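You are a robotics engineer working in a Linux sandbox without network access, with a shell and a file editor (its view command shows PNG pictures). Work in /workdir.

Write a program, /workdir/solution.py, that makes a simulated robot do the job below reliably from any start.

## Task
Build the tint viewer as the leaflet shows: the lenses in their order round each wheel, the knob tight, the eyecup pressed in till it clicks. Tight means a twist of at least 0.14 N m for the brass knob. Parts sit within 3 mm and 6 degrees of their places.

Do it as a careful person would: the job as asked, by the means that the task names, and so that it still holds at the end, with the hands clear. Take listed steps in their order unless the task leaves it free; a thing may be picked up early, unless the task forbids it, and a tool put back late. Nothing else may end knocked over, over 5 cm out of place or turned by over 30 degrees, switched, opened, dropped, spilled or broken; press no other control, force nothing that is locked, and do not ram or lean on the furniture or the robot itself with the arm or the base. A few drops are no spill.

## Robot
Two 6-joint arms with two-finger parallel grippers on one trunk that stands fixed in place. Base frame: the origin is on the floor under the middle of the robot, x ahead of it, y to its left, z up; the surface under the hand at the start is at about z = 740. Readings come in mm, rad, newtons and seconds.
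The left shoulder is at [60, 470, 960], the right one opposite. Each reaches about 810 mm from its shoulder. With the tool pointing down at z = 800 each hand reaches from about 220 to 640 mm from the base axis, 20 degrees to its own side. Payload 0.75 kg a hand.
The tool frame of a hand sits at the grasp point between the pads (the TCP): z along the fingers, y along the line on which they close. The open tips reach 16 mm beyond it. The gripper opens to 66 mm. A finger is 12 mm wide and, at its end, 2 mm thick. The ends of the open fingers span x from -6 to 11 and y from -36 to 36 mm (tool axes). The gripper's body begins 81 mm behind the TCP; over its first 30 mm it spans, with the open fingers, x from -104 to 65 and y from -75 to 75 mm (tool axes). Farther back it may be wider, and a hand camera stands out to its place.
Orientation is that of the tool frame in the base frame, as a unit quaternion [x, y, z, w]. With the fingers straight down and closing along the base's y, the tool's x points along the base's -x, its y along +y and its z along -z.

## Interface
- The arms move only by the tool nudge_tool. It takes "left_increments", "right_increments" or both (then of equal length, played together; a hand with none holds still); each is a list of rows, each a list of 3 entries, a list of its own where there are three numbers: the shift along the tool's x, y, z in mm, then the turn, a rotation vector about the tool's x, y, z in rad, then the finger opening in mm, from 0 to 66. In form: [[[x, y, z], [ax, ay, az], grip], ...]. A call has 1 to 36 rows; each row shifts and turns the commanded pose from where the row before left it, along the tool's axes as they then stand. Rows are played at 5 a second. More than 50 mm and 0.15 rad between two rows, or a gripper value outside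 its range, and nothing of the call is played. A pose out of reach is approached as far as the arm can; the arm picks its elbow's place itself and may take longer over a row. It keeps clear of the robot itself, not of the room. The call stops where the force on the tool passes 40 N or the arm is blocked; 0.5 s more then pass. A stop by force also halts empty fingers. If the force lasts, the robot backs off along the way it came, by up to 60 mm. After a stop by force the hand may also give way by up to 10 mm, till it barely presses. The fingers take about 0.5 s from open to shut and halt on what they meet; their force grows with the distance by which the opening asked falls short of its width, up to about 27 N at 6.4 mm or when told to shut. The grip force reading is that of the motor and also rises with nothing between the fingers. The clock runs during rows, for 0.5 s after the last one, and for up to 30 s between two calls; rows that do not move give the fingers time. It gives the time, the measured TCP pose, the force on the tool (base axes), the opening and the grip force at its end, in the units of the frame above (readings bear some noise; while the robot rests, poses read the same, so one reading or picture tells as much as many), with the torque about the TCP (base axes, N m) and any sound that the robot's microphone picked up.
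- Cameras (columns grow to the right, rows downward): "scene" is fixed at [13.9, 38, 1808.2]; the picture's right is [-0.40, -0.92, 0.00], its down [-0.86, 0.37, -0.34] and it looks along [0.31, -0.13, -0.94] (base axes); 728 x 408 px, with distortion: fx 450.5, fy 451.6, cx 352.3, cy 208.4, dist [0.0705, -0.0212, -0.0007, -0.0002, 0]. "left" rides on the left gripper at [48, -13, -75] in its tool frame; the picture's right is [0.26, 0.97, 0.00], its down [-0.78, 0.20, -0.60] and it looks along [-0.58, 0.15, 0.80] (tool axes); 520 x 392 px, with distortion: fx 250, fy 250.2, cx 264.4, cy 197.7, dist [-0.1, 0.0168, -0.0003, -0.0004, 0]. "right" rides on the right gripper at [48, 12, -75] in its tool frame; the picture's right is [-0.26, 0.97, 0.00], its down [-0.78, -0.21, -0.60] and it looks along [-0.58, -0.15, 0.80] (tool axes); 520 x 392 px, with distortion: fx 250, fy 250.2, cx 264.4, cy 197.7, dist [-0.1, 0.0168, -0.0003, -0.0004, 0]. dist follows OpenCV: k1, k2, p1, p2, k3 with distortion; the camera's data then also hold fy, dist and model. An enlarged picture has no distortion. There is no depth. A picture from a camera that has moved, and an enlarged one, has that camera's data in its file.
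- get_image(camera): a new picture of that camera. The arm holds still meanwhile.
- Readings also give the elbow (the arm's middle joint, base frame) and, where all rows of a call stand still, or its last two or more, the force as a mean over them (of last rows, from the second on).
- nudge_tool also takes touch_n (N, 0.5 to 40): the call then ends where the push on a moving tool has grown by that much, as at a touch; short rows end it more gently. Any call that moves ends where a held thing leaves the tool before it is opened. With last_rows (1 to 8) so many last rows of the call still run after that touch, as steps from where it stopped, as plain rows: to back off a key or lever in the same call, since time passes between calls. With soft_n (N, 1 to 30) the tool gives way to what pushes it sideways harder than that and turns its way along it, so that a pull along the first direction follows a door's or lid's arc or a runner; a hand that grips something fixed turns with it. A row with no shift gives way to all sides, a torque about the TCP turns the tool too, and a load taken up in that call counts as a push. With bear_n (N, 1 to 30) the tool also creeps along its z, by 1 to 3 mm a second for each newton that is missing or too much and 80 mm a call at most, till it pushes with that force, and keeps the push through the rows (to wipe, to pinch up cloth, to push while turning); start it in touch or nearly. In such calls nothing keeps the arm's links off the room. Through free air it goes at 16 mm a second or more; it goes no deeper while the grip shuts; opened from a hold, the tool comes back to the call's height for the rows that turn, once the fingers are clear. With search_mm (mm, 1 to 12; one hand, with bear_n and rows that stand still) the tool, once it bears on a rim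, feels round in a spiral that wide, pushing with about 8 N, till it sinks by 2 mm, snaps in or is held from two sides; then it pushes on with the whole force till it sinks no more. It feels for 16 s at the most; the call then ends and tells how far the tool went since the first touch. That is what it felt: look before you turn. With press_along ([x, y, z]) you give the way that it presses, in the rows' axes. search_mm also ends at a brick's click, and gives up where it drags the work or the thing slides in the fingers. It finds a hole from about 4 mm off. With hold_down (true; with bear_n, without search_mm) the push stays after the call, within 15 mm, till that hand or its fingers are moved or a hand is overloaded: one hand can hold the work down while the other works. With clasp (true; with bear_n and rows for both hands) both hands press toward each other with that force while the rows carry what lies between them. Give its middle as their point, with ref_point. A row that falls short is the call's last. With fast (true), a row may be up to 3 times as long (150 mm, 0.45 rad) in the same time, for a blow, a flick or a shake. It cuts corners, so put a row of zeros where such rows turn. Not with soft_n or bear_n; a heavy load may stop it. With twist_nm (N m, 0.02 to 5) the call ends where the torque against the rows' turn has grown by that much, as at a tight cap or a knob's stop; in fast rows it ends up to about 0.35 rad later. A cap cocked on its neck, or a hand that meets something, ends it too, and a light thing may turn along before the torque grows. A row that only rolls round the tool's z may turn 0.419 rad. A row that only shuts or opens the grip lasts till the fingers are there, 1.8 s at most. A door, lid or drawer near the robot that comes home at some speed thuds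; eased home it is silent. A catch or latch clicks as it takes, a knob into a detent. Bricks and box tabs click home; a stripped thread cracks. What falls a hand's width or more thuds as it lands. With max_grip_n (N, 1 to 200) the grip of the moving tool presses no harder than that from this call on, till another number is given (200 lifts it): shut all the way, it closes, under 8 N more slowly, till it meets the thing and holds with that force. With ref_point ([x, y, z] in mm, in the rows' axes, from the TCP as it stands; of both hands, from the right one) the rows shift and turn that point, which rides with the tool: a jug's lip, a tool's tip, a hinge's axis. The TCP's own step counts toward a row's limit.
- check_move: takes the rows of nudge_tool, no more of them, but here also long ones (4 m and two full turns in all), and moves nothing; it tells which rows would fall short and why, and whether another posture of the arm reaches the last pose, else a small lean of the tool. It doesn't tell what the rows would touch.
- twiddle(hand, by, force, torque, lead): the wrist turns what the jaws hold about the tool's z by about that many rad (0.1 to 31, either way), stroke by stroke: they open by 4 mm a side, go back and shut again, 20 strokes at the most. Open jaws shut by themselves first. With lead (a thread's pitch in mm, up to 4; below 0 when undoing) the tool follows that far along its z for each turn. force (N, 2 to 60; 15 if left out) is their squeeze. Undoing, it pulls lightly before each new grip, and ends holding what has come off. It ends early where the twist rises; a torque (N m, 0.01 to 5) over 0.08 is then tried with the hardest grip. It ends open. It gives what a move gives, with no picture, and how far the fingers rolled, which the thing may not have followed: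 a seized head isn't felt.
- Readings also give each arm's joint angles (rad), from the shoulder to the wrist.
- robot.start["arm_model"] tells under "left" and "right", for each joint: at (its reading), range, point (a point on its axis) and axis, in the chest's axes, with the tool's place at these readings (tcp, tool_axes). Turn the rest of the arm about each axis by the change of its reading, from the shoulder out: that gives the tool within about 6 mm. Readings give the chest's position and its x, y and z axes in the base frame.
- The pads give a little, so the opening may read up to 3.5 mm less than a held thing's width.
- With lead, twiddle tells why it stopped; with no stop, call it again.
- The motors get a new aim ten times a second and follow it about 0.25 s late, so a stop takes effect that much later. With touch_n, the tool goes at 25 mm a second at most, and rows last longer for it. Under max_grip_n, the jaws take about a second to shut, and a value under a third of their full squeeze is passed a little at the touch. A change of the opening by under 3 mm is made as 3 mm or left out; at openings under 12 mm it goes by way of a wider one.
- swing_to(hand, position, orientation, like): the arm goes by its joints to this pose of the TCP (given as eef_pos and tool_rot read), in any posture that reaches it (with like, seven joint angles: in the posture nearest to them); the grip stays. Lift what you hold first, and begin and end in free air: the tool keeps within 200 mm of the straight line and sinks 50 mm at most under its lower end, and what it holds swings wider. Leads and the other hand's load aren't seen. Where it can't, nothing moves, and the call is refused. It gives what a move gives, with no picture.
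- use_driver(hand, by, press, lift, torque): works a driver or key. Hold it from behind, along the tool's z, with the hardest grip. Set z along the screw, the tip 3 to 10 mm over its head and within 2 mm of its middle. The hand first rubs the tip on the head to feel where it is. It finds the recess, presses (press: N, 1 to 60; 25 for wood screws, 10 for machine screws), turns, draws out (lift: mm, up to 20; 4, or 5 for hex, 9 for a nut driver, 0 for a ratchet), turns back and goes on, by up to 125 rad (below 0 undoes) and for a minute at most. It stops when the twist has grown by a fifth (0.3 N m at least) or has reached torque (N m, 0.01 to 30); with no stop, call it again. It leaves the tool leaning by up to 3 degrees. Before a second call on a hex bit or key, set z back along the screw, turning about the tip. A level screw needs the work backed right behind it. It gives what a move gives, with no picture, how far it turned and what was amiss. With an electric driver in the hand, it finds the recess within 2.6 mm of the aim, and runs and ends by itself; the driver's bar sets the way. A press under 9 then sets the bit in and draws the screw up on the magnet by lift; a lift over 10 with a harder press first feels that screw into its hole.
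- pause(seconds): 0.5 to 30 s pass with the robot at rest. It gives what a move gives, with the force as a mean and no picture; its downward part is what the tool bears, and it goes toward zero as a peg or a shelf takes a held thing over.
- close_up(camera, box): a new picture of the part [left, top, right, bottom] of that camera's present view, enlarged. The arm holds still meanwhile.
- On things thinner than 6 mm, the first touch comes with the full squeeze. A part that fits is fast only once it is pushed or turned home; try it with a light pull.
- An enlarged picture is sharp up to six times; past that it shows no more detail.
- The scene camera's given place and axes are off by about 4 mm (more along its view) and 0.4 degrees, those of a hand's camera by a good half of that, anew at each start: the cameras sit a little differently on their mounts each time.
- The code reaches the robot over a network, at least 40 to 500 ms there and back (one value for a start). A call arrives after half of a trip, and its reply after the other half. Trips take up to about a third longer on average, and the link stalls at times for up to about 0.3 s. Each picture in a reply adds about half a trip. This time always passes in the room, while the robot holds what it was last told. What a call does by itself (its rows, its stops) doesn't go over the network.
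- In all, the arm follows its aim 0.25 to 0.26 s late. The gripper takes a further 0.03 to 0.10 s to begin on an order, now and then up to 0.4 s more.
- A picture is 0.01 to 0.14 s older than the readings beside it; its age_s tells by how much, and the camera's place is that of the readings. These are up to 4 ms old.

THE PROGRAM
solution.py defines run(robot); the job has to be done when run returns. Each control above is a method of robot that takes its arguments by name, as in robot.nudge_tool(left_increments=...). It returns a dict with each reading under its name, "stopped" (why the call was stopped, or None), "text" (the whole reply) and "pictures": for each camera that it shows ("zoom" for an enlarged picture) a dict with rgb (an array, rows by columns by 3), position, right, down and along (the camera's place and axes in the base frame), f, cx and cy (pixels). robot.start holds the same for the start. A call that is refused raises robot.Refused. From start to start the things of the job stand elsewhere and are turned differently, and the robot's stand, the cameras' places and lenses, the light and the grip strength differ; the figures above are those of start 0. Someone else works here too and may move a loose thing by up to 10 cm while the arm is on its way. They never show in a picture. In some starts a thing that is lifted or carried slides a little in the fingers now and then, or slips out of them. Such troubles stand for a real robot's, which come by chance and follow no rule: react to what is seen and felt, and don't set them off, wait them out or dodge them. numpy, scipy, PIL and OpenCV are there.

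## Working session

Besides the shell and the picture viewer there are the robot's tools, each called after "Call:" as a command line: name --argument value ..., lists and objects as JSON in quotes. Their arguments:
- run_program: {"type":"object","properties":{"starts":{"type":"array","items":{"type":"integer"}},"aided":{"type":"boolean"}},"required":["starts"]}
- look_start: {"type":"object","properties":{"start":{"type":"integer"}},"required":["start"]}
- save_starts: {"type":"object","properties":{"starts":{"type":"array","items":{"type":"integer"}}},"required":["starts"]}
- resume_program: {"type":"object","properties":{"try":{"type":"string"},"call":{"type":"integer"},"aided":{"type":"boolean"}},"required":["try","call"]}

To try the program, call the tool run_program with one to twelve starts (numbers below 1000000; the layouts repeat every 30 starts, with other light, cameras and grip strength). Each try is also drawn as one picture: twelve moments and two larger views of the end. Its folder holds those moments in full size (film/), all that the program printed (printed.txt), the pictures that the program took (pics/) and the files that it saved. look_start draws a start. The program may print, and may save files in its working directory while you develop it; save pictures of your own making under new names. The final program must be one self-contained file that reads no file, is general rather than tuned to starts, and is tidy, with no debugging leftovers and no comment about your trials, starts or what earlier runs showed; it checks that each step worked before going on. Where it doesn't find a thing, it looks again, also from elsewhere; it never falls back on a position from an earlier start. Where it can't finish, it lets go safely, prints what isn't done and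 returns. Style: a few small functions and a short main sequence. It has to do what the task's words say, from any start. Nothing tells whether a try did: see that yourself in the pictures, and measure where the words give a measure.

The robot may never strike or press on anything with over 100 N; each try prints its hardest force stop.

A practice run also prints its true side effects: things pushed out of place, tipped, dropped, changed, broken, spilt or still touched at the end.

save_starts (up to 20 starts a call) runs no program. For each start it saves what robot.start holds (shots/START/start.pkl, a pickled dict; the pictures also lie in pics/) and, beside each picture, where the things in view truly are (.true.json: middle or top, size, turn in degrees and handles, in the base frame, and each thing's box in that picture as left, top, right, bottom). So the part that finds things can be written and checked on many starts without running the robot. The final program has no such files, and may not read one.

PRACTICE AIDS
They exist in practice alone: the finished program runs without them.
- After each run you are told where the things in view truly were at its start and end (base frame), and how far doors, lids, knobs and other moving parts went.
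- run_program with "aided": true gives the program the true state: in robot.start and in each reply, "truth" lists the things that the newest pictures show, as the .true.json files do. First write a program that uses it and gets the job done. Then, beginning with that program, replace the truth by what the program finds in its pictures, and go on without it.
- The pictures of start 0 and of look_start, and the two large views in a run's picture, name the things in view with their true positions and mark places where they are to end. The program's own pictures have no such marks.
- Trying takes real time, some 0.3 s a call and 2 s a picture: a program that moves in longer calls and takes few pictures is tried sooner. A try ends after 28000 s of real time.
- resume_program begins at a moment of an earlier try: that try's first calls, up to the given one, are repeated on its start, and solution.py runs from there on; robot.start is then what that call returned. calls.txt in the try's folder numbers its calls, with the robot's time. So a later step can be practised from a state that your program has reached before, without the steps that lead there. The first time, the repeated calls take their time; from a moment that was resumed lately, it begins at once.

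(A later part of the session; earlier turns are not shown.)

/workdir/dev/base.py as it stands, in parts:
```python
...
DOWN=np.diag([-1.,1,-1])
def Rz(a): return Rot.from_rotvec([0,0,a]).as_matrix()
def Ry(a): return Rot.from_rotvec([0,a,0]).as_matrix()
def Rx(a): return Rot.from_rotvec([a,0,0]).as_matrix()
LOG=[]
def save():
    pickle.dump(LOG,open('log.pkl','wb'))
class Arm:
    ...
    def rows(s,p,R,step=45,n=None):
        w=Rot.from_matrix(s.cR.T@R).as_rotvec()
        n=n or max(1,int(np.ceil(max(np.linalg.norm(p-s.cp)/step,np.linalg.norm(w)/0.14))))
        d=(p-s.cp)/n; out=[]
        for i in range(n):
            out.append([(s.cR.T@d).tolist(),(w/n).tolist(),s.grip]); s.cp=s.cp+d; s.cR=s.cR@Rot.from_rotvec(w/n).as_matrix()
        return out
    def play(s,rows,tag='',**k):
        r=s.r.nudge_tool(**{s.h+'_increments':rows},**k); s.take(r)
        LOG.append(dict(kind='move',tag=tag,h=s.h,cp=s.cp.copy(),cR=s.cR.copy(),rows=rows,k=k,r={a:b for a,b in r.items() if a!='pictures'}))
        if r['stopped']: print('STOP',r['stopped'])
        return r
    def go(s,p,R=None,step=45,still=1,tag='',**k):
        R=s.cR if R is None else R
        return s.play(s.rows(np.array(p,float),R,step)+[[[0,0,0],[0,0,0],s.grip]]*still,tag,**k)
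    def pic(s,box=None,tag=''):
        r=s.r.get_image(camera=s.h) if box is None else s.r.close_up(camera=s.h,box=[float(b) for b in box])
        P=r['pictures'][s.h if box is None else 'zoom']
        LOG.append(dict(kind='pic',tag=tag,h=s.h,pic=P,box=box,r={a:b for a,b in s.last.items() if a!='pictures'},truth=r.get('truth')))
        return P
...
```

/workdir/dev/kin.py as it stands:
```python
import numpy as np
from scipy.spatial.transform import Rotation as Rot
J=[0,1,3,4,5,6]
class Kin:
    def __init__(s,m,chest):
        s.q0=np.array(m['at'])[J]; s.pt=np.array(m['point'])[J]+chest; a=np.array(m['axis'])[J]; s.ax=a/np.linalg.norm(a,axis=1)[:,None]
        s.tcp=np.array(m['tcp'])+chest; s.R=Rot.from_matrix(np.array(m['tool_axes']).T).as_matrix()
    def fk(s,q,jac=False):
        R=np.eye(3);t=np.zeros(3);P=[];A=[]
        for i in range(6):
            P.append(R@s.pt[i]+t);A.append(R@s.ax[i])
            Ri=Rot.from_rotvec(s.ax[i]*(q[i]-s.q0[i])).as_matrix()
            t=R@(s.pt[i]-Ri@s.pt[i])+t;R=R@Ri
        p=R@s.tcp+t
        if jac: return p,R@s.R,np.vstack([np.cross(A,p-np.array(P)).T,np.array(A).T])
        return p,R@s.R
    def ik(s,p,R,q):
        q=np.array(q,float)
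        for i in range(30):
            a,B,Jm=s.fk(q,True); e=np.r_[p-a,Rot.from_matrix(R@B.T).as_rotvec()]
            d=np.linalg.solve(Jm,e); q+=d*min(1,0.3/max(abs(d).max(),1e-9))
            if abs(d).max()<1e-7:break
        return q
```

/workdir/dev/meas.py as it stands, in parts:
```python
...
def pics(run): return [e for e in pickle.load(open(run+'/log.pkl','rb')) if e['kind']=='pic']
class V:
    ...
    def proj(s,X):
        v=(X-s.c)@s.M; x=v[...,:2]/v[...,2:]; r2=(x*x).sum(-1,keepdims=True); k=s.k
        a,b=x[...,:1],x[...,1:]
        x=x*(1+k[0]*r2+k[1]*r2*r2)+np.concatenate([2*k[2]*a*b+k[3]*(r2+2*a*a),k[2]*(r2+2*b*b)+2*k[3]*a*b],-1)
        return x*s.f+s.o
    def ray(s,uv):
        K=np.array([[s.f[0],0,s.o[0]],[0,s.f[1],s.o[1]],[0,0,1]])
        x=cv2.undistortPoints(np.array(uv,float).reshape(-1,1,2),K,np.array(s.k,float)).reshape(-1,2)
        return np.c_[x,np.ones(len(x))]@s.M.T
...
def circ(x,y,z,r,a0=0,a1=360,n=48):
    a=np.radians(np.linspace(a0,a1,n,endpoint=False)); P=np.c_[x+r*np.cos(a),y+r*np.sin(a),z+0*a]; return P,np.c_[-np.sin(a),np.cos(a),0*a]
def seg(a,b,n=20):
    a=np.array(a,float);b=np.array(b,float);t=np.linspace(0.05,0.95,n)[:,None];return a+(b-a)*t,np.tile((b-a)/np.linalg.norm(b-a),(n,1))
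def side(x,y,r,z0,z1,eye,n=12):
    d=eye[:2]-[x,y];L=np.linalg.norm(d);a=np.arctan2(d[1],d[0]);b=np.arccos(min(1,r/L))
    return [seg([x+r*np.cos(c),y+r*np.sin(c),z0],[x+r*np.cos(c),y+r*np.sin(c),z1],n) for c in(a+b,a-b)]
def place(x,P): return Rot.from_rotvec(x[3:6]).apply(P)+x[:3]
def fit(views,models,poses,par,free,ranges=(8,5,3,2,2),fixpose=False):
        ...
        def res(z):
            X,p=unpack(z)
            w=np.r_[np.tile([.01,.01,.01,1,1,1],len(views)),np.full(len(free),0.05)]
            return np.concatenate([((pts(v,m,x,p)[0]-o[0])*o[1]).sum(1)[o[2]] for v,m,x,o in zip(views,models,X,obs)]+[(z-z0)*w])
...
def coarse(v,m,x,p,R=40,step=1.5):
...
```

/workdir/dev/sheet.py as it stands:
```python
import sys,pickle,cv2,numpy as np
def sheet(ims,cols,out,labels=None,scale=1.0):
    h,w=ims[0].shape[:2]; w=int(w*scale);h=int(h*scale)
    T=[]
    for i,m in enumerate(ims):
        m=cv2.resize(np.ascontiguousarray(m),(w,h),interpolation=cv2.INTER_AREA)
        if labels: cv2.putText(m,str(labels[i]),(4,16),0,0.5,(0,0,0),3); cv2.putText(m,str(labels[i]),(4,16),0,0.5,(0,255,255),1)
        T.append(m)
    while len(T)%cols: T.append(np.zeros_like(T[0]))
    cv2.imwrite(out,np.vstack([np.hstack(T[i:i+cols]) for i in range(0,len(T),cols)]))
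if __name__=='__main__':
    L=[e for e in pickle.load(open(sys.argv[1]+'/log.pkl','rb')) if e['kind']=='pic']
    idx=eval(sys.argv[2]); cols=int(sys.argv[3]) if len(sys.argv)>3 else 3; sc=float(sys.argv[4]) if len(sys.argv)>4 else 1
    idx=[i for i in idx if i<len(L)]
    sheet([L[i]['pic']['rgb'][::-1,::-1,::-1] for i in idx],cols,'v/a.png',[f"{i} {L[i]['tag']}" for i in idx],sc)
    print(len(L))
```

View /workdir/v/a.png

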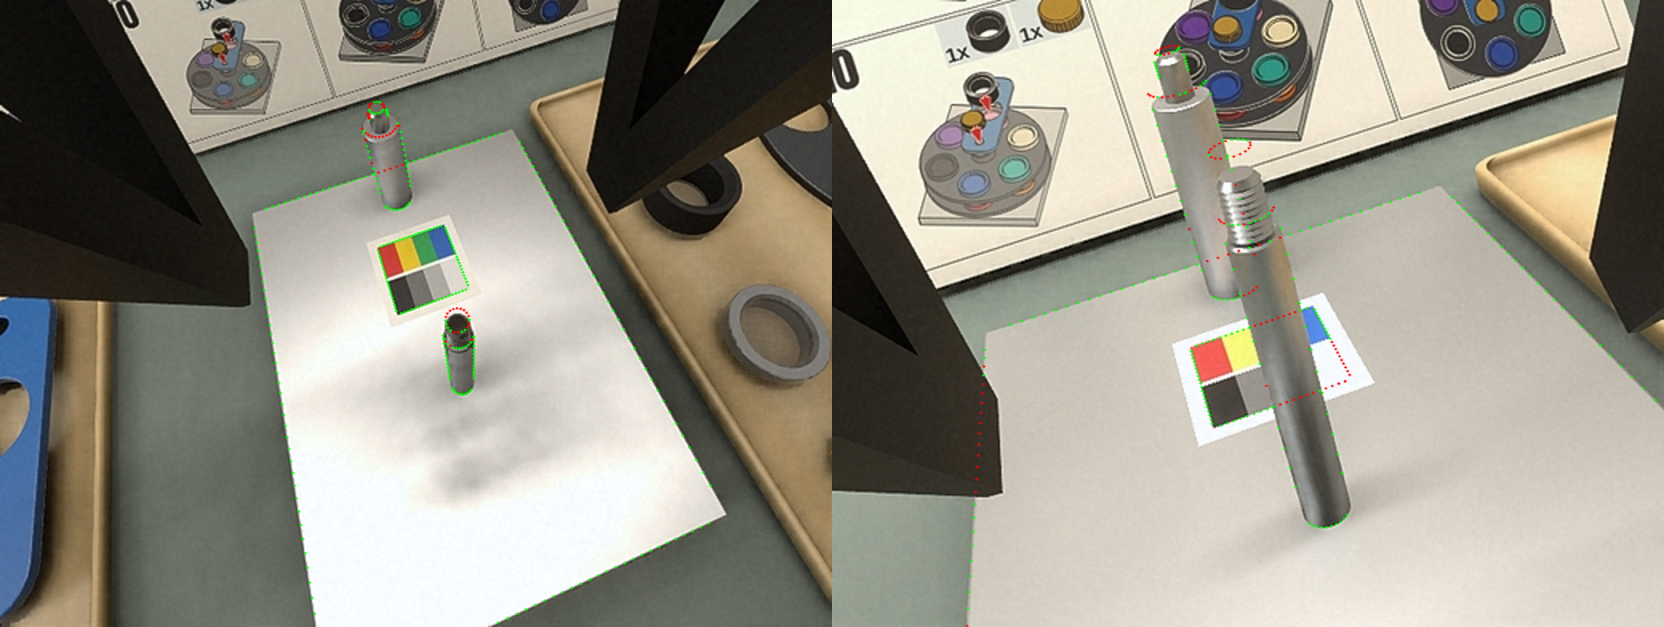

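```bash
cd /workdir; cat > /tmp/t.py <<'EOF'
import sys;sys.path.insert(0,'dev')
from meas import *
from sheet import sheet
L=pics('runs/004_start0')
def az(eye,c=(0,0)): return np.degrees(np.arctan2(eye[1]-c[1],eye[0]-c[0]))
def pr(X,par): print(np.c_[X[:,:3],np.degrees(X[:,3:])],{k:round(float(v),2) for k,v in par.items()})
def base(p,eye):
    t=0;x0=-75;x1=x0+190;D=p['D']
    E=[seg([x0,-75,t],[x1,-75,t],40),seg([x0,75,t],[x1,75,t],40),seg([x1,-75,t],[x1,75,t],40),seg([x0,-75,t],[x0,75,t],40)]
    if eye[0]<-90: E+=[seg([x0,-75,-p['t']],[x0,75,-p['t']],40)]
    E+=side(0,0,p['ra'],t+5,p['zs']-2,eye)+side(D,0,p['rp'],t+5,p['zps']-2,eye)+side(D,0,p['rpin'],p['zps']+3,p['zpt']-2,eye,6)
    a=az(eye);b=az(eye,(D,0))
    E+=[circ(0,0,t,p['ra'],a-60,a+60,10),circ(D,0,t,p['rp'],b-60,b+60,10),circ(0,0,p['zt'],p['rtip'],n=20),circ(0,0,p['zs'],p['ra'],a-80,a+80,14),circ(D,0,p['zps'],p['rp'],b-80,b+80,14),circ(D,0,p['zpt'],p['rpt'],n=16)]
    c0,c1,w=p['c0'],p['c1'],p['cw']
    E+=[seg([c1,-w,t],[c1,w,t]),seg([c0,w,t],[c1,w,t]),seg([c0,-w,t],[c1,-w,t]),seg([c0,-w,t],[c0,w,t])]
    return E
vs=[V(L[i]['pic']) for i in(16,17,18,19,20,21)]
X=np.array([[441.3,-171.06,753.2,-3.2,.15,4.39],[441.67,-170.84,754,-3.07,.75,4.38],[449.91,-165.3,756,-5.2,-.6,3.33],[450,-165.1,756.2,-5.13,-.7,3.37]]);X[:,3:]=np.radians(X[:,3:])
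par=dict(t=12,D=97,ra=5,rp=8,zs=66,zps=61,zpt=73,rtip=3,zt=79,c0=36.5,c1=72,cw=18,rpin=4,rpt=3)
X,par,o=fit(vs[:4],[base]*4,X,par,[],ranges=(6,4,3))
X,par,o=fit(vs[:4],[base]*4,X,par,list(par),ranges=(5,4,3,2));pr(X,par)
X=list(X)+[X[3]]*2
v=vs[4]
for z in (60,62,64,66,68,70,72,74,76,78,80): print(z,np.array([519,391])-v.proj(place(X[3],np.array([0,0,z]))), np.array([519,391])-vs[5].proj(place(X[3],np.array([97,0,z]))))
def rr(x0,x1,w,r,z):
    return [seg([x0+r,-w,z],[x1-r,-w,z],40),seg([x0+r,w,z],[x1-r,w,z],40),seg([x0,-w+r,z],[x0,w-r,z],8),seg([x1,-w+r,z],[x1,w-r,z],8),
     circ(x1-r,w-r,z,r,0,90,10),circ(x0+r,w-r,z,r,90,180,10),circ(x0+r,-w+r,z,r,180,270,10),circ(x1-r,-w+r,z,r,270,360,10)]
def bridge(p,eye):
    a=az(eye,(54,0))
    return rr(p['x0'],p['x1'],p['w'],p['r'],0)+[circ(0,0,0,p['r0'],n=20),circ(97,0,0,p['r1'],n=20),circ(p['xm'],0,0,p['rm'],a-80,a+80),circ(p['xm'],0,-p['t'],p['rm'],a+120,a+240)]
pb=dict(x0=-17,x1=113,w=24,r=14,r0=5.3,r1=4.3,xm=54,rm=17,t=5)
vb=[V(L[i]['pic']) for i in(4,5)]
Xb=[coarse(v,bridge,[448.7,34.6,757,0,0,0.043],pb,R=5,step=0.5) for v in vb]
Xb,pb,o2=fit(vb,[bridge]*2,Xb,pb,list(pb),ranges=(6,5,4,3,2,2));pr(Xb,pb)
sheet([o[3],o2[1]],2,'v/a.png',scale=0.8)
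EOF
python3 /tmp/t.py
```

```text
med res 0.1775867715788861
med res 0.10514726273748
[[ 441.36 -170.41  754.25   -3.08    0.93    4.4 ]
 [ 441.77 -170.25  754.37   -3.05    0.98    4.39]
 [ 449.74 -165.36  755.84   -5.19   -0.63    3.34]
 [ 449.86 -165.1   756.22   -5.13   -0.64    3.35]] {'t': 14.45, 'D': 97.1, 'ra': 5.02, 'rp': 8.14, 'zs': 67.87, 'zps': 60.45, 'zpt': 73.13, 'rtip': 3.1, 'zt': 79.56, 'c0': 36.66, 'c1': 72.23, 'cw': 17.79, 'rpin': 4.1, 'rpt': 2.75}
60 [289.65 268.73] [246.12 248.38]
62 [285.53 253.46] [242.94 237.37]
64 [281.37 238.02] [239.73 226.28]
66 [277.15 222.41] [236.51 215.1 ]
68 [272.89 206.61] [233.26 203.85]
70 [268.58 190.64] [229.98 192.5 ]
72 [264.23 174.49] [226.68 181.08]
74 [259.82 158.15] [223.35 169.56]
76 [255.36 141.61] [220.   157.96]
78 [250.84 124.89] [216.63 146.27]
80 [246.28 107.96] [213.22 134.49]
med res 0.07523797383043032
[[447.78  34.28 759.19   1.07  -0.15   2.23]
 [447.91  34.53 759.37   0.94  -0.36   2.29]] {'x0': -15.55, 'x1': 110.81, 'w': 22.93, 'r': 14.41, 'r0': 4.9, 'r1': 4.28, 'xm': 54.37, 'rm': 17.13, 't': -0.83}
```

View /workdir/v/a.png

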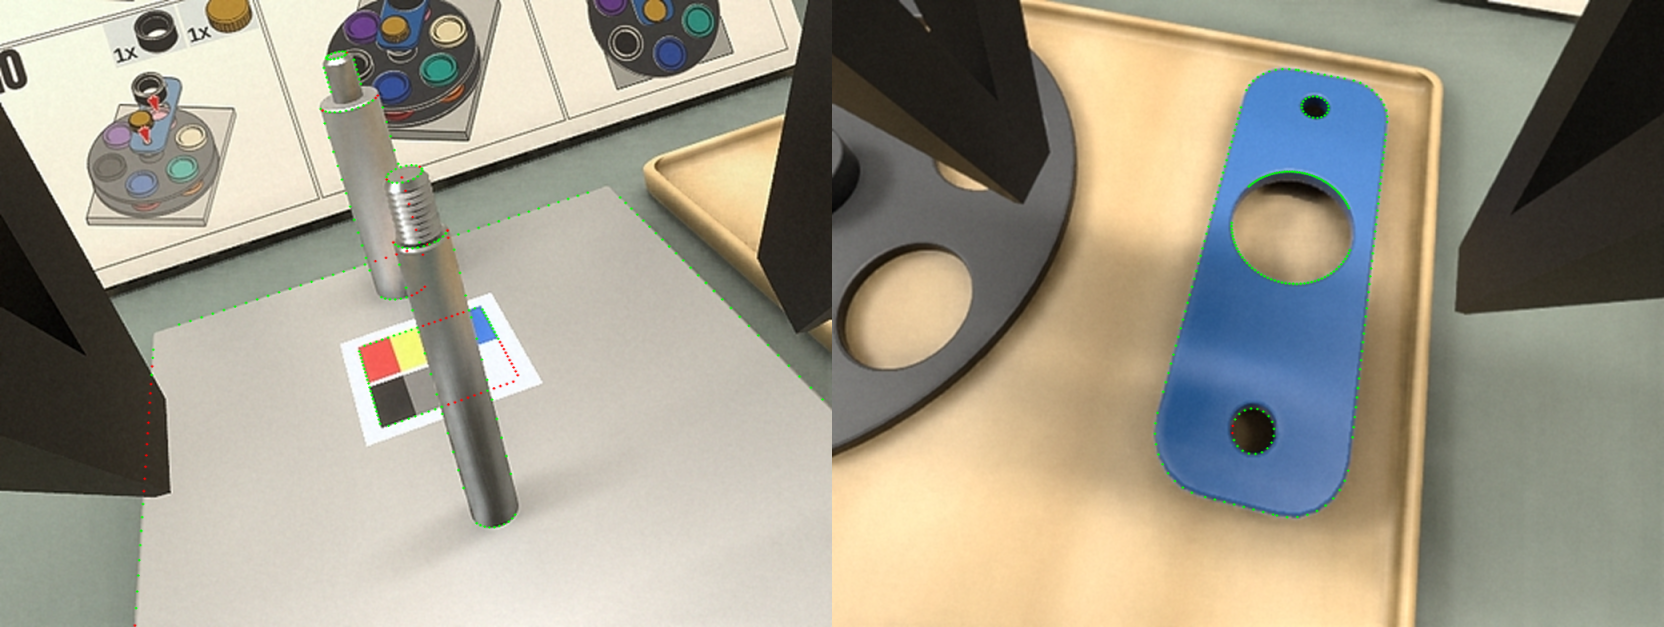

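```bash
cd /workdir; cat > /tmp/t.py <<'EOF'
import sys;sys.path.insert(0,'dev')
from meas import *
L=pics('runs/004_start0')
T={}
for e in L:
    for t in e['truth'] or []: T[t['name']]=t
for t in T.values():
    if 'lens' not in t['name'] or 'black' in t['name']or 'smoke' in t['name']: print(t)
print(list(T))
EOF
python3 /tmp/t.py
```

```text
{'name': 'tint viewer base', 'centre': [463.0, -158.0, 787.0], 'size': [150.0, 190.0, 95.0], 'yaw': -91.0, 'tilt': 0, 'foot_top_z': [740.0, 835.0]}
{'name': 'white spacer', 'centre': [289.0, -294.0, 755.0], 'size': [26.0, 26.0, 8.0], 'yaw': -90.0, 'tilt': 0, 'foot_top_z': [751.0, 759.0]}
['tint viewer base', 'white spacer', 'lens wheel', 'red tint lens', 'orange tint lens', 'yellow tint lens', 'green tint lens', 'brown tint lens', 'grey tint lens', 'blue tint lens', 'teal tint lens', 'cream tint lens', 'pink tint lens']
```

```bash
cd /workdir; cat > /tmp/t.py <<'EOF'
import sys;sys.path.insert(0,'dev')
from meas import *
from sheet import sheet
L=pics('runs/004_start0')
def az(eye,c=(0,0)): return np.degrees(np.arctan2(eye[1]-c[1],eye[0]-c[0]))
def pr(X,par): print(np.c_[X[:,:3],np.degrees(X[:,3:])],{k:round(float(v),2) for k,v in par.items()})
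def knob(p,eye):
    a=az(eye);R=15
    return [circ(0,0,0,p['rt']),circ(0,0,-p['c'],R,a-80,a+80),circ(0,0,-p['h'],R-.3,a-60,a+60)]+side(0,0,R,-p['h'],-p['c'],eye)
def cup(p,eye):
    a=az(eye);R=21
    E=[circ(0,0,0,p['rt'],a+100,a+260),circ(0,0,-p['c'],R,a-70,a+70),circ(0,0,-p['h'],R,a-70,a+70)]+side(0,0,R,-p['h'],-p['c'],eye)+[circ(0,0,0,p['ri'],a-70,a+70)]
    if eye[2]<np.hypot(*eye[:2]): E+=side(0,0,p['rp'],-p['h']-3,-p['H']+1,eye,5)+[circ(0,0,-p['H'],p['rp']-1,a+40,a+70,8),circ(0,0,-p['H'],p['rp']-1,a-70,a-40,8)]
    return E
def pnp(v,c,pts,x0):
    # pts: silhouette extremes (left,right,top) in rotated picture
    pass
vs=[V(L[i]['pic']) for i in(25,27)]
def un(u,v): return [519-u,391-v]
def init(v,l,r,R):
    a,b=v.ray([un(*l),un(*r)]);a/=np.linalg.norm(a);b/=np.linalg.norm(b);m=(a+b)/np.linalg.norm(a+b)
    return np.r_[v.c+m*R/np.sin(np.arccos(a@b)/2),-.06,0,0]
pk=dict(rt=13.8,c=1.2,h=12)
X=[init(vs[0],(184,1360-1176),(397,1355-1176),15),init(vs[1],(637-520,1300-1176),(840-520,1255-1176),15)]
X=[coarse(v,knob,x,pk,R=4,step=.4) for v,x in zip(vs,X)]
X,pk,o=fit(vs,[knob]*2,X,pk,[],ranges=(10,8,6,4));X,pk,o=fit(vs,[knob]*2,X,pk,list(pk),ranges=(6,4,3,2));pr(X,pk)
vs=[V(L[i]['pic']) for i in(23,28)]
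pc=dict(rt=20.3,c=.8,h=24,ri=18.5,rp=17,H=32)
X=[init(vs[0],(1217-1040,950-784),(1456-1040,945-784),21),init(vs[1],(1095-1040,1278-1176),(1319-1040,1222-1176),21)]
X=[coarse(v,cup,x,pc,R=4,step=.4) for v,x in zip(vs,X)]
X,pc,o2=fit(vs,[cup]*2,X,pc,['h'],ranges=(12,10,8,6,4));X,pc,o2=fit(vs,[cup]*2,X,pc,list(pc),ranges=(6,4,3,2));pr(X,pc)
sheet(o+o2,2,'v/a.png',scale=0.6)
# grey lens + spacer references in the same pose
def lens(p,eye):
    a=az(eye);return [circ(0,0,14,19.6,a+120,a+240),circ(0,0,13.3,20,a-70,a+70),circ(0,0,14,15.5,a+100,a+260),circ(0,0,5.5,20,a-70,a+70)]+side(0,0,20,5.5,13,eye)
for i in (22,24,26):
    v=V(L[i]['pic']);x=coarse(v,lens,[413,-296,747,-.06,0,0],{},R=12,step=.7);X,_,_=fit([v],[lens],[x],{},[],ranges=(3,2,2));pr(X,{})
EOF
python3 /tmp/t.py
```

```text
med res 0.32995306136823643
med res 0.11457655503637532
[[ 357.57 -297.67  762.69   -2.68    1.6    -0.16]
 [ 370.48 -290.5   767.24   -3.59   -3.35  -29.94]] {'rt': 13.49, 'c': 1.54, 'h': 12.06}Traceback (most recent call last):
  File "/tmp/t.py", line 31, in <module>
    X,pc,o2=fit(vs,[cup]*2,X,pc,['h'],ranges=(12,10,8,6,4));X,pc,o2=fit(vs,[cup]*2,X,pc,list(pc),ranges=(6,4,3,2));pr(X,pc)
            ~~~^^^^^^^^^^^^^^^^^^^^^^^^^^^^^^^^^^^^^^^^^^^^
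  File "/workdir/dev/meas.py", line 59, in fit
    sol=least_squares(res,z,loss='cauchy',f_scale=max(0.3,r/6),x_scale='jac',max_nfev=15); z=sol.x
    return func(*args, **kwargs)
    result = trf(vector_fun.fun, vector_fun.jac, x0, f0, J0, lb, ub, ftol, xtol,
                 gtol, max_nfev, x_scale, loss_function, tr_solver,
                 tr_options.copy(), verbose, callback=callback_wrapped)
    return trf_no_bounds(
        fun, jac, x0, f0, J0, ftol, xtol, gtol, max_nfev, x_scale,
        loss_function, tr_solver, tr_options, verbose, callback=callback)
    f_new = fun(x_new)
    self._update_fun()
    ~~~~~~~~~~~~~~~~^^
    self.f = self.fun_wrapped(xp_copy(self.x))
             ~~~~~~~~~~~~~~~~^^^^^^^^^^^^^^^^^
    return np.atleast_1d(self.fun(x))
                         ~~~~~~~~^^^
    return self.f(x, *self.args, **self.kwargs)
           ~~~~~~^^^^^^^^^^^^^^^^^^^^^^^^^^^^^^
  File "/workdir/dev/meas.py", line 58, in res
    return np.concatenate([((pts(v,m,x,p)[0]-o[0])*o[1]).sum(1)[o[2]] for v,m,x,o in zip(views,models,X,obs)]+[(z-z0)*w])
                             ~~~~~~~~~~~~~~~^~~~~
ValueError: operands could not be broadcast together with shapes (216,2) (242,2) 
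```

View /workdir/v/a.png

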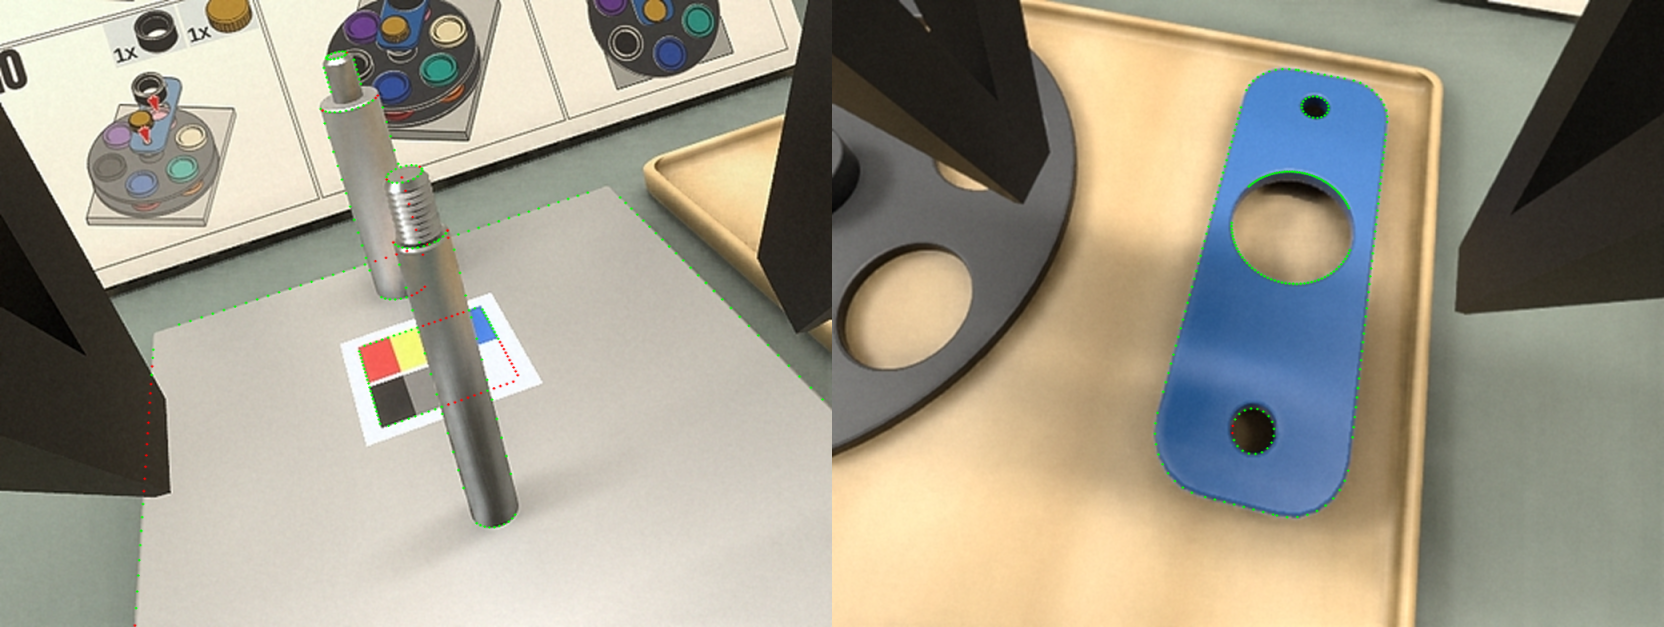

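```bash
cd /workdir; python3 - <<'EOF'
s=open('/tmp/t.py').read()
s=s.replace("def cup(p,eye):","def cup(p,eye,low=False):").replace("if eye[2]<np.hypot(*eye[:2]): E+=","if low: E+=").replace("[cup]*2","[cup,lambda p,e:cup(p,e,True)]")
open('/tmp/t.py','w').write(s)
s=open('dev/meas.py').read()
s=s.replace("[.01,.01,.01,1,1,1]","[.01,.01,.01,3,3,10]")
open('dev/meas.py','w').write(s)
EOF
python3 /tmp/t.py 2>&1 | tail -20
```

```text
med res 0.3524786932115213
med res 0.1057889439011356
[[ 357.56 -297.67  762.72   -2.71    1.62    0.06]
 [ 370.49 -290.5   767.24   -4.28   -2.32   -0.28]] {'rt': 13.48, 'c': 1.53, 'h': 12.05}
med res 0.5301331814962864
med res 0.1523068916314752
[[ 482.48 -300.11  771.76   -2.89    0.02   -0.  ]
 [ 501.63 -281.4   781.89   -4.28   -2.39    0.01]] {'rt': 20.18, 'c': 0.48, 'h': 25.83, 'ri': 18.41, 'rp': 16.92, 'H': 31.08}
med res 0.11045384189789045
[[ 402.61 -309.33  712.17   -8.89    2.6     0.19]] {}
med res 0.21385123334136874
[[ 414.21 -290.12  736.76   -2.2     4.94   -0.01]] {}
med res 0.27161489045352316
[[ 435.29 -283.37  747.29   -2.86    0.3    -0.  ]] {}
```

```bash
cd /workdir
cat dev/base.py dev/kin.py - > solution.py <<'EOF'
def run(robot):
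    T=robot.start['truth']
    wh=[np.array(t['centre']) for t in T if t['name']=='lens wheel']; base=np.array(T[0]['centre'])
    arms=dict(left=Arm(robot,'left'),right=Arm(robot,'right'))
    LOG.append(dict(kind='start',start={k:v for k,v in robot.start.items()}))
    rng=np.random.default_rng(1)
    arms['right'].go([330,-450,1000],DOWN)
    for h,A in arms.items():
        sg=1 if h=='left' else -1
        K=Kin(robot.start['arm_model'][h],np.array([0,0,960.]))
        W=[w for w in wh if w[1]*sg>0][0]; S=np.array([60,470*sg,960.])
        n=0
        while n<34:
            X=W if n<22 else base
            yaw=rng.uniform(-1.3,0.7)*sg; pitch=rng.choice([0,0,rng.uniform(0,0.45)])
            R=Rz(yaw)@Ry(-pitch)@DOWN
            p=np.r_[X[:2],0]+Rz(yaw)@np.array([rng.uniform(-70,20)-pitch*130,rng.uniform(-30,30),0])+[0,0,rng.uniform(815,900) if n<22 else rng.uniform(870,930)]
            if np.linalg.norm(p-R[:,2]*200-S)>592 or p[0]>W[0]+5:
                if rng.random()<0.002: n+=1
                continue
            if n==22: A.go(A.cp*[1,1,0]+[0,0,900],DOWN)
            A.go(p,R); A.pic(tag='wheel' if n<22 else 'base'); n+=1
            if n in(5,12):
                for d in ([25,0,0],[-25,0,0],[0,25,0],[0,-25,0],[0,0,25],[0,0,-15]):
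                    A.play(A.rows(p+d,R)+A.rows(p,R)+[[[0,0,0],[0,0,0],66]]); A.pic(tag='wheel')
                for w in (Rx(.1),Rx(-.1),Ry(.1),Ry(-.1),Rz(.1),Rz(-.1)):
                    A.play(A.rows(p,R@w)+A.rows(p,R)+[[[0,0,0],[0,0,0],66]]); A.pic(tag='wheel')
        A.go([A.cp[0],A.cp[1],950],DOWN)
        A.go([W[0]-150,W[1]+sg*170,830],DOWN)
        for g in (66,40,20,0,66):
            A.grip=g; A.go(A.cp,still=4); A.pic(tag='fingers'); A.pic([150,100,380,230],tag='tips')
        A.go([330,450*sg,1000],DOWN)
    save()
EOF
```

```text
(no output)
```

Call:
run_program --starts '[9,1]' --aided true

```text
start 9: the program ran to its end; ended at 252 s after 271 calls; force stops 0; side effects: none; picture: runs/005_start9/film.png
truly, at the start (base frame, mm): tint viewer base middle [388.0, 70.0, 787.0], turned -93.0 degrees; white spacer middle [289.0, 234.0, 755.0], turned -90.0 degrees; white spacer middle [359.0, 234.0, 755.0], turned -90.0 degrees; white spacer middle [289.0, -94.0, 755.0], turned -90.0 degrees; lens wheel middle [483.0, 380.0, 754.0], turned -90.0 degrees; red tint lens middle [357.0, -224.0, 752.0], turned -90.0 degrees; orange tint lens middle [274.0, 494.0, 747.0], turned 168.0 degrees; yellow tint lens middle [287.0, -156.0, 752.0], turned -90.0 degrees; green tint lens middle [357.0, 296.0, 752.0], turned -90.0 degrees; brown tint lens middle [284.0, 388.0, 752.0], turned -156.0 degrees; grey tint lens middle [357.0, -292.0, 752.0], turned -90.0 degrees; lens wheel middle [483.0, -240.0, 754.0], turned -90.0 degrees; blue tint lens middle [357.0, 432.0, 752.0], turned -90.0 degrees; teal tint lens middle [287.0, -292.0, 752.0], turned -90.0 degrees; cream tint lens middle [357.0, 364.0, 752.0], turned -90.0 degrees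; pink tint lens middle [357.0, -156.0, 752.0], turned -90.0 degrees
truly, at the end (base frame, mm): tint viewer base middle [388.0, 70.0, 787.0], turned -93.0 degrees; white spacer middle [289.0, 234.0, 755.0], turned -90.0 degrees; white spacer middle [359.0, 234.0, 755.0], turned -90.0 degrees; white spacer middle [289.0, -94.0, 755.0], turned -90.0 degrees; lens wheel middle [483.0, 380.0, 754.0], turned -90.0 degrees; red tint lens middle [357.0, -224.0, 752.0], turned -90.0 degrees; orange tint lens middle [274.0, 494.0, 747.0], turned 168.0 degrees; yellow tint lens middle [287.0, -156.0, 752.0], turned -90.0 degrees; green tint lens middle [357.0, 296.0, 752.0], turned -90.0 degrees; brown tint lens middle [284.0, 388.0, 752.0], turned -156.0 degrees; grey tint lens middle [357.0, -292.0, 752.0], turned -90.0 degrees; lens wheel middle [483.0, -240.0, 754.0], turned -90.0 degrees; blue tint lens middle [357.0, 432.0, 752.0], turned -90.0 degrees; teal tint lens middle [287.0, -292.0, 752.0], turned -90.0 degrees; cream tint lens middle [357.0, 364.0, 752.0], turned -90.0 degrees; pink tint lens middle [357.0, -156.0, 752.0], turned -90.0 degrees

start 1: the program ran to its end; ended at 243 s after 271 calls; force stops 0; side effects: none; picture: runs/005_start1/film.png
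truly, at the start (base frame, mm): tint viewer base middle [460.0, -31.0, 787.0], turned 82.0 degrees; white spacer middle [339.0, 134.0, 755.0], turned -90.0 degrees; white spacer middle [409.0, 134.0, 755.0], turned -90.0 degrees; white spacer middle [339.0, -194.0, 755.0], turned -90.0 degrees; lens wheel middle [533.0, 280.0, 754.0], turned -90.0 degrees; red tint lens middle [407.0, -324.0, 752.0], turned -90.0 degrees; orange tint lens middle [337.0, 332.0, 752.0], turned -90.0 degrees; yellow tint lens middle [337.0, -256.0, 752.0], turned -90.0 degrees; green tint lens middle [407.0, 196.0, 752.0], turned -90.0 degrees; brown tint lens middle [337.0, 264.0, 752.0], turned -90.0 degrees; grey tint lens middle [407.0, -392.0, 752.0], turned -90.0 degrees; lens wheel middle [533.0, -340.0, 754.0], turned -90.0 degrees; blue tint lens middle [407.0, 332.0, 752.0], turned -90.0 degrees; teal tint lens middle [337.0, -392.0, 752.0], turned -90.0 degrees; cream tint lens middle [407.0, 264.0, 752.0], turned -90.0 degrees; pink tint lens middle [406.0, -217.0, 752.0], turned -12.0 degrees
truly, at the end (base frame, mm): tint viewer base middle [460.0, -31.0, 787.0], turned 82.0 degrees; white spacer middle [339.0, 134.0, 755.0], turned -90.0 degrees; white spacer middle [409.0, 134.0, 755.0], turned -90.0 degrees; white spacer middle [339.0, -194.0, 755.0], turned -90.0 degrees; lens wheel middle [533.0, 280.0, 754.0], turned -90.0 degrees; red tint lens middle [407.0, -324.0, 752.0], turned -90.0 degrees; orange tint lens middle [337.0, 332.0, 752.0], turned -90.0 degrees; yellow tint lens middle [337.0, -256.0, 752.0], turned -90.0 degrees; green tint lens middle [407.0, 196.0, 752.0], turned -90.0 degrees; grey tint lens middle [407.0, -392.0, 752.0], turned -90.0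 degrees; lens wheel middle [533.0, -340.0, 754.0], turned -90.0 degrees; blue tint lens middle [407.0, 332.0, 752.0], turned -90.0 degrees; teal tint lens middle [337.0, -392.0, 752.0], turned -90.0 degrees; cream tint lens middle [407.0, 264.0, 752.0], turned -90.0 degrees; pink tint lens middle [406.0, -217.0, 752.0], turned -12.0 degrees; purple tint lens middle [337.0, -324.0, 752.0], turned -90.0 degrees
```

```bash
cd /workdir; cat > /tmp/t.py <<'EOF'
import sys;sys.path.insert(0,'dev')
from meas import *
from sheet import sheet
L=pics('runs/005_start9')
I=[i for i,e in enumerate(L) if e['tag'] in('fingers','tips')];print(I)
I=[I[k] for k in (0,2,6,1,3,7)]
sheet([L[i]['pic']['rgb'][:,:,::-1] for i in I],3,'v/a.png',I)
for i in I: print(L[i]['r']['left_finger_gap'],L[i]['r']['left_finger_force'])
EOF
python3 /tmp/t.py
```

```text
[58, 59, 60, 61, 62, 63, 64, 65, 66, 67, 126, 127, 128, 129, 130, 131, 132, 133, 134, 135]
66.0 0.1
40.0 0.0
0.0 24.9
66.0 0.1
40.0 0.0
0.0 24.9
```

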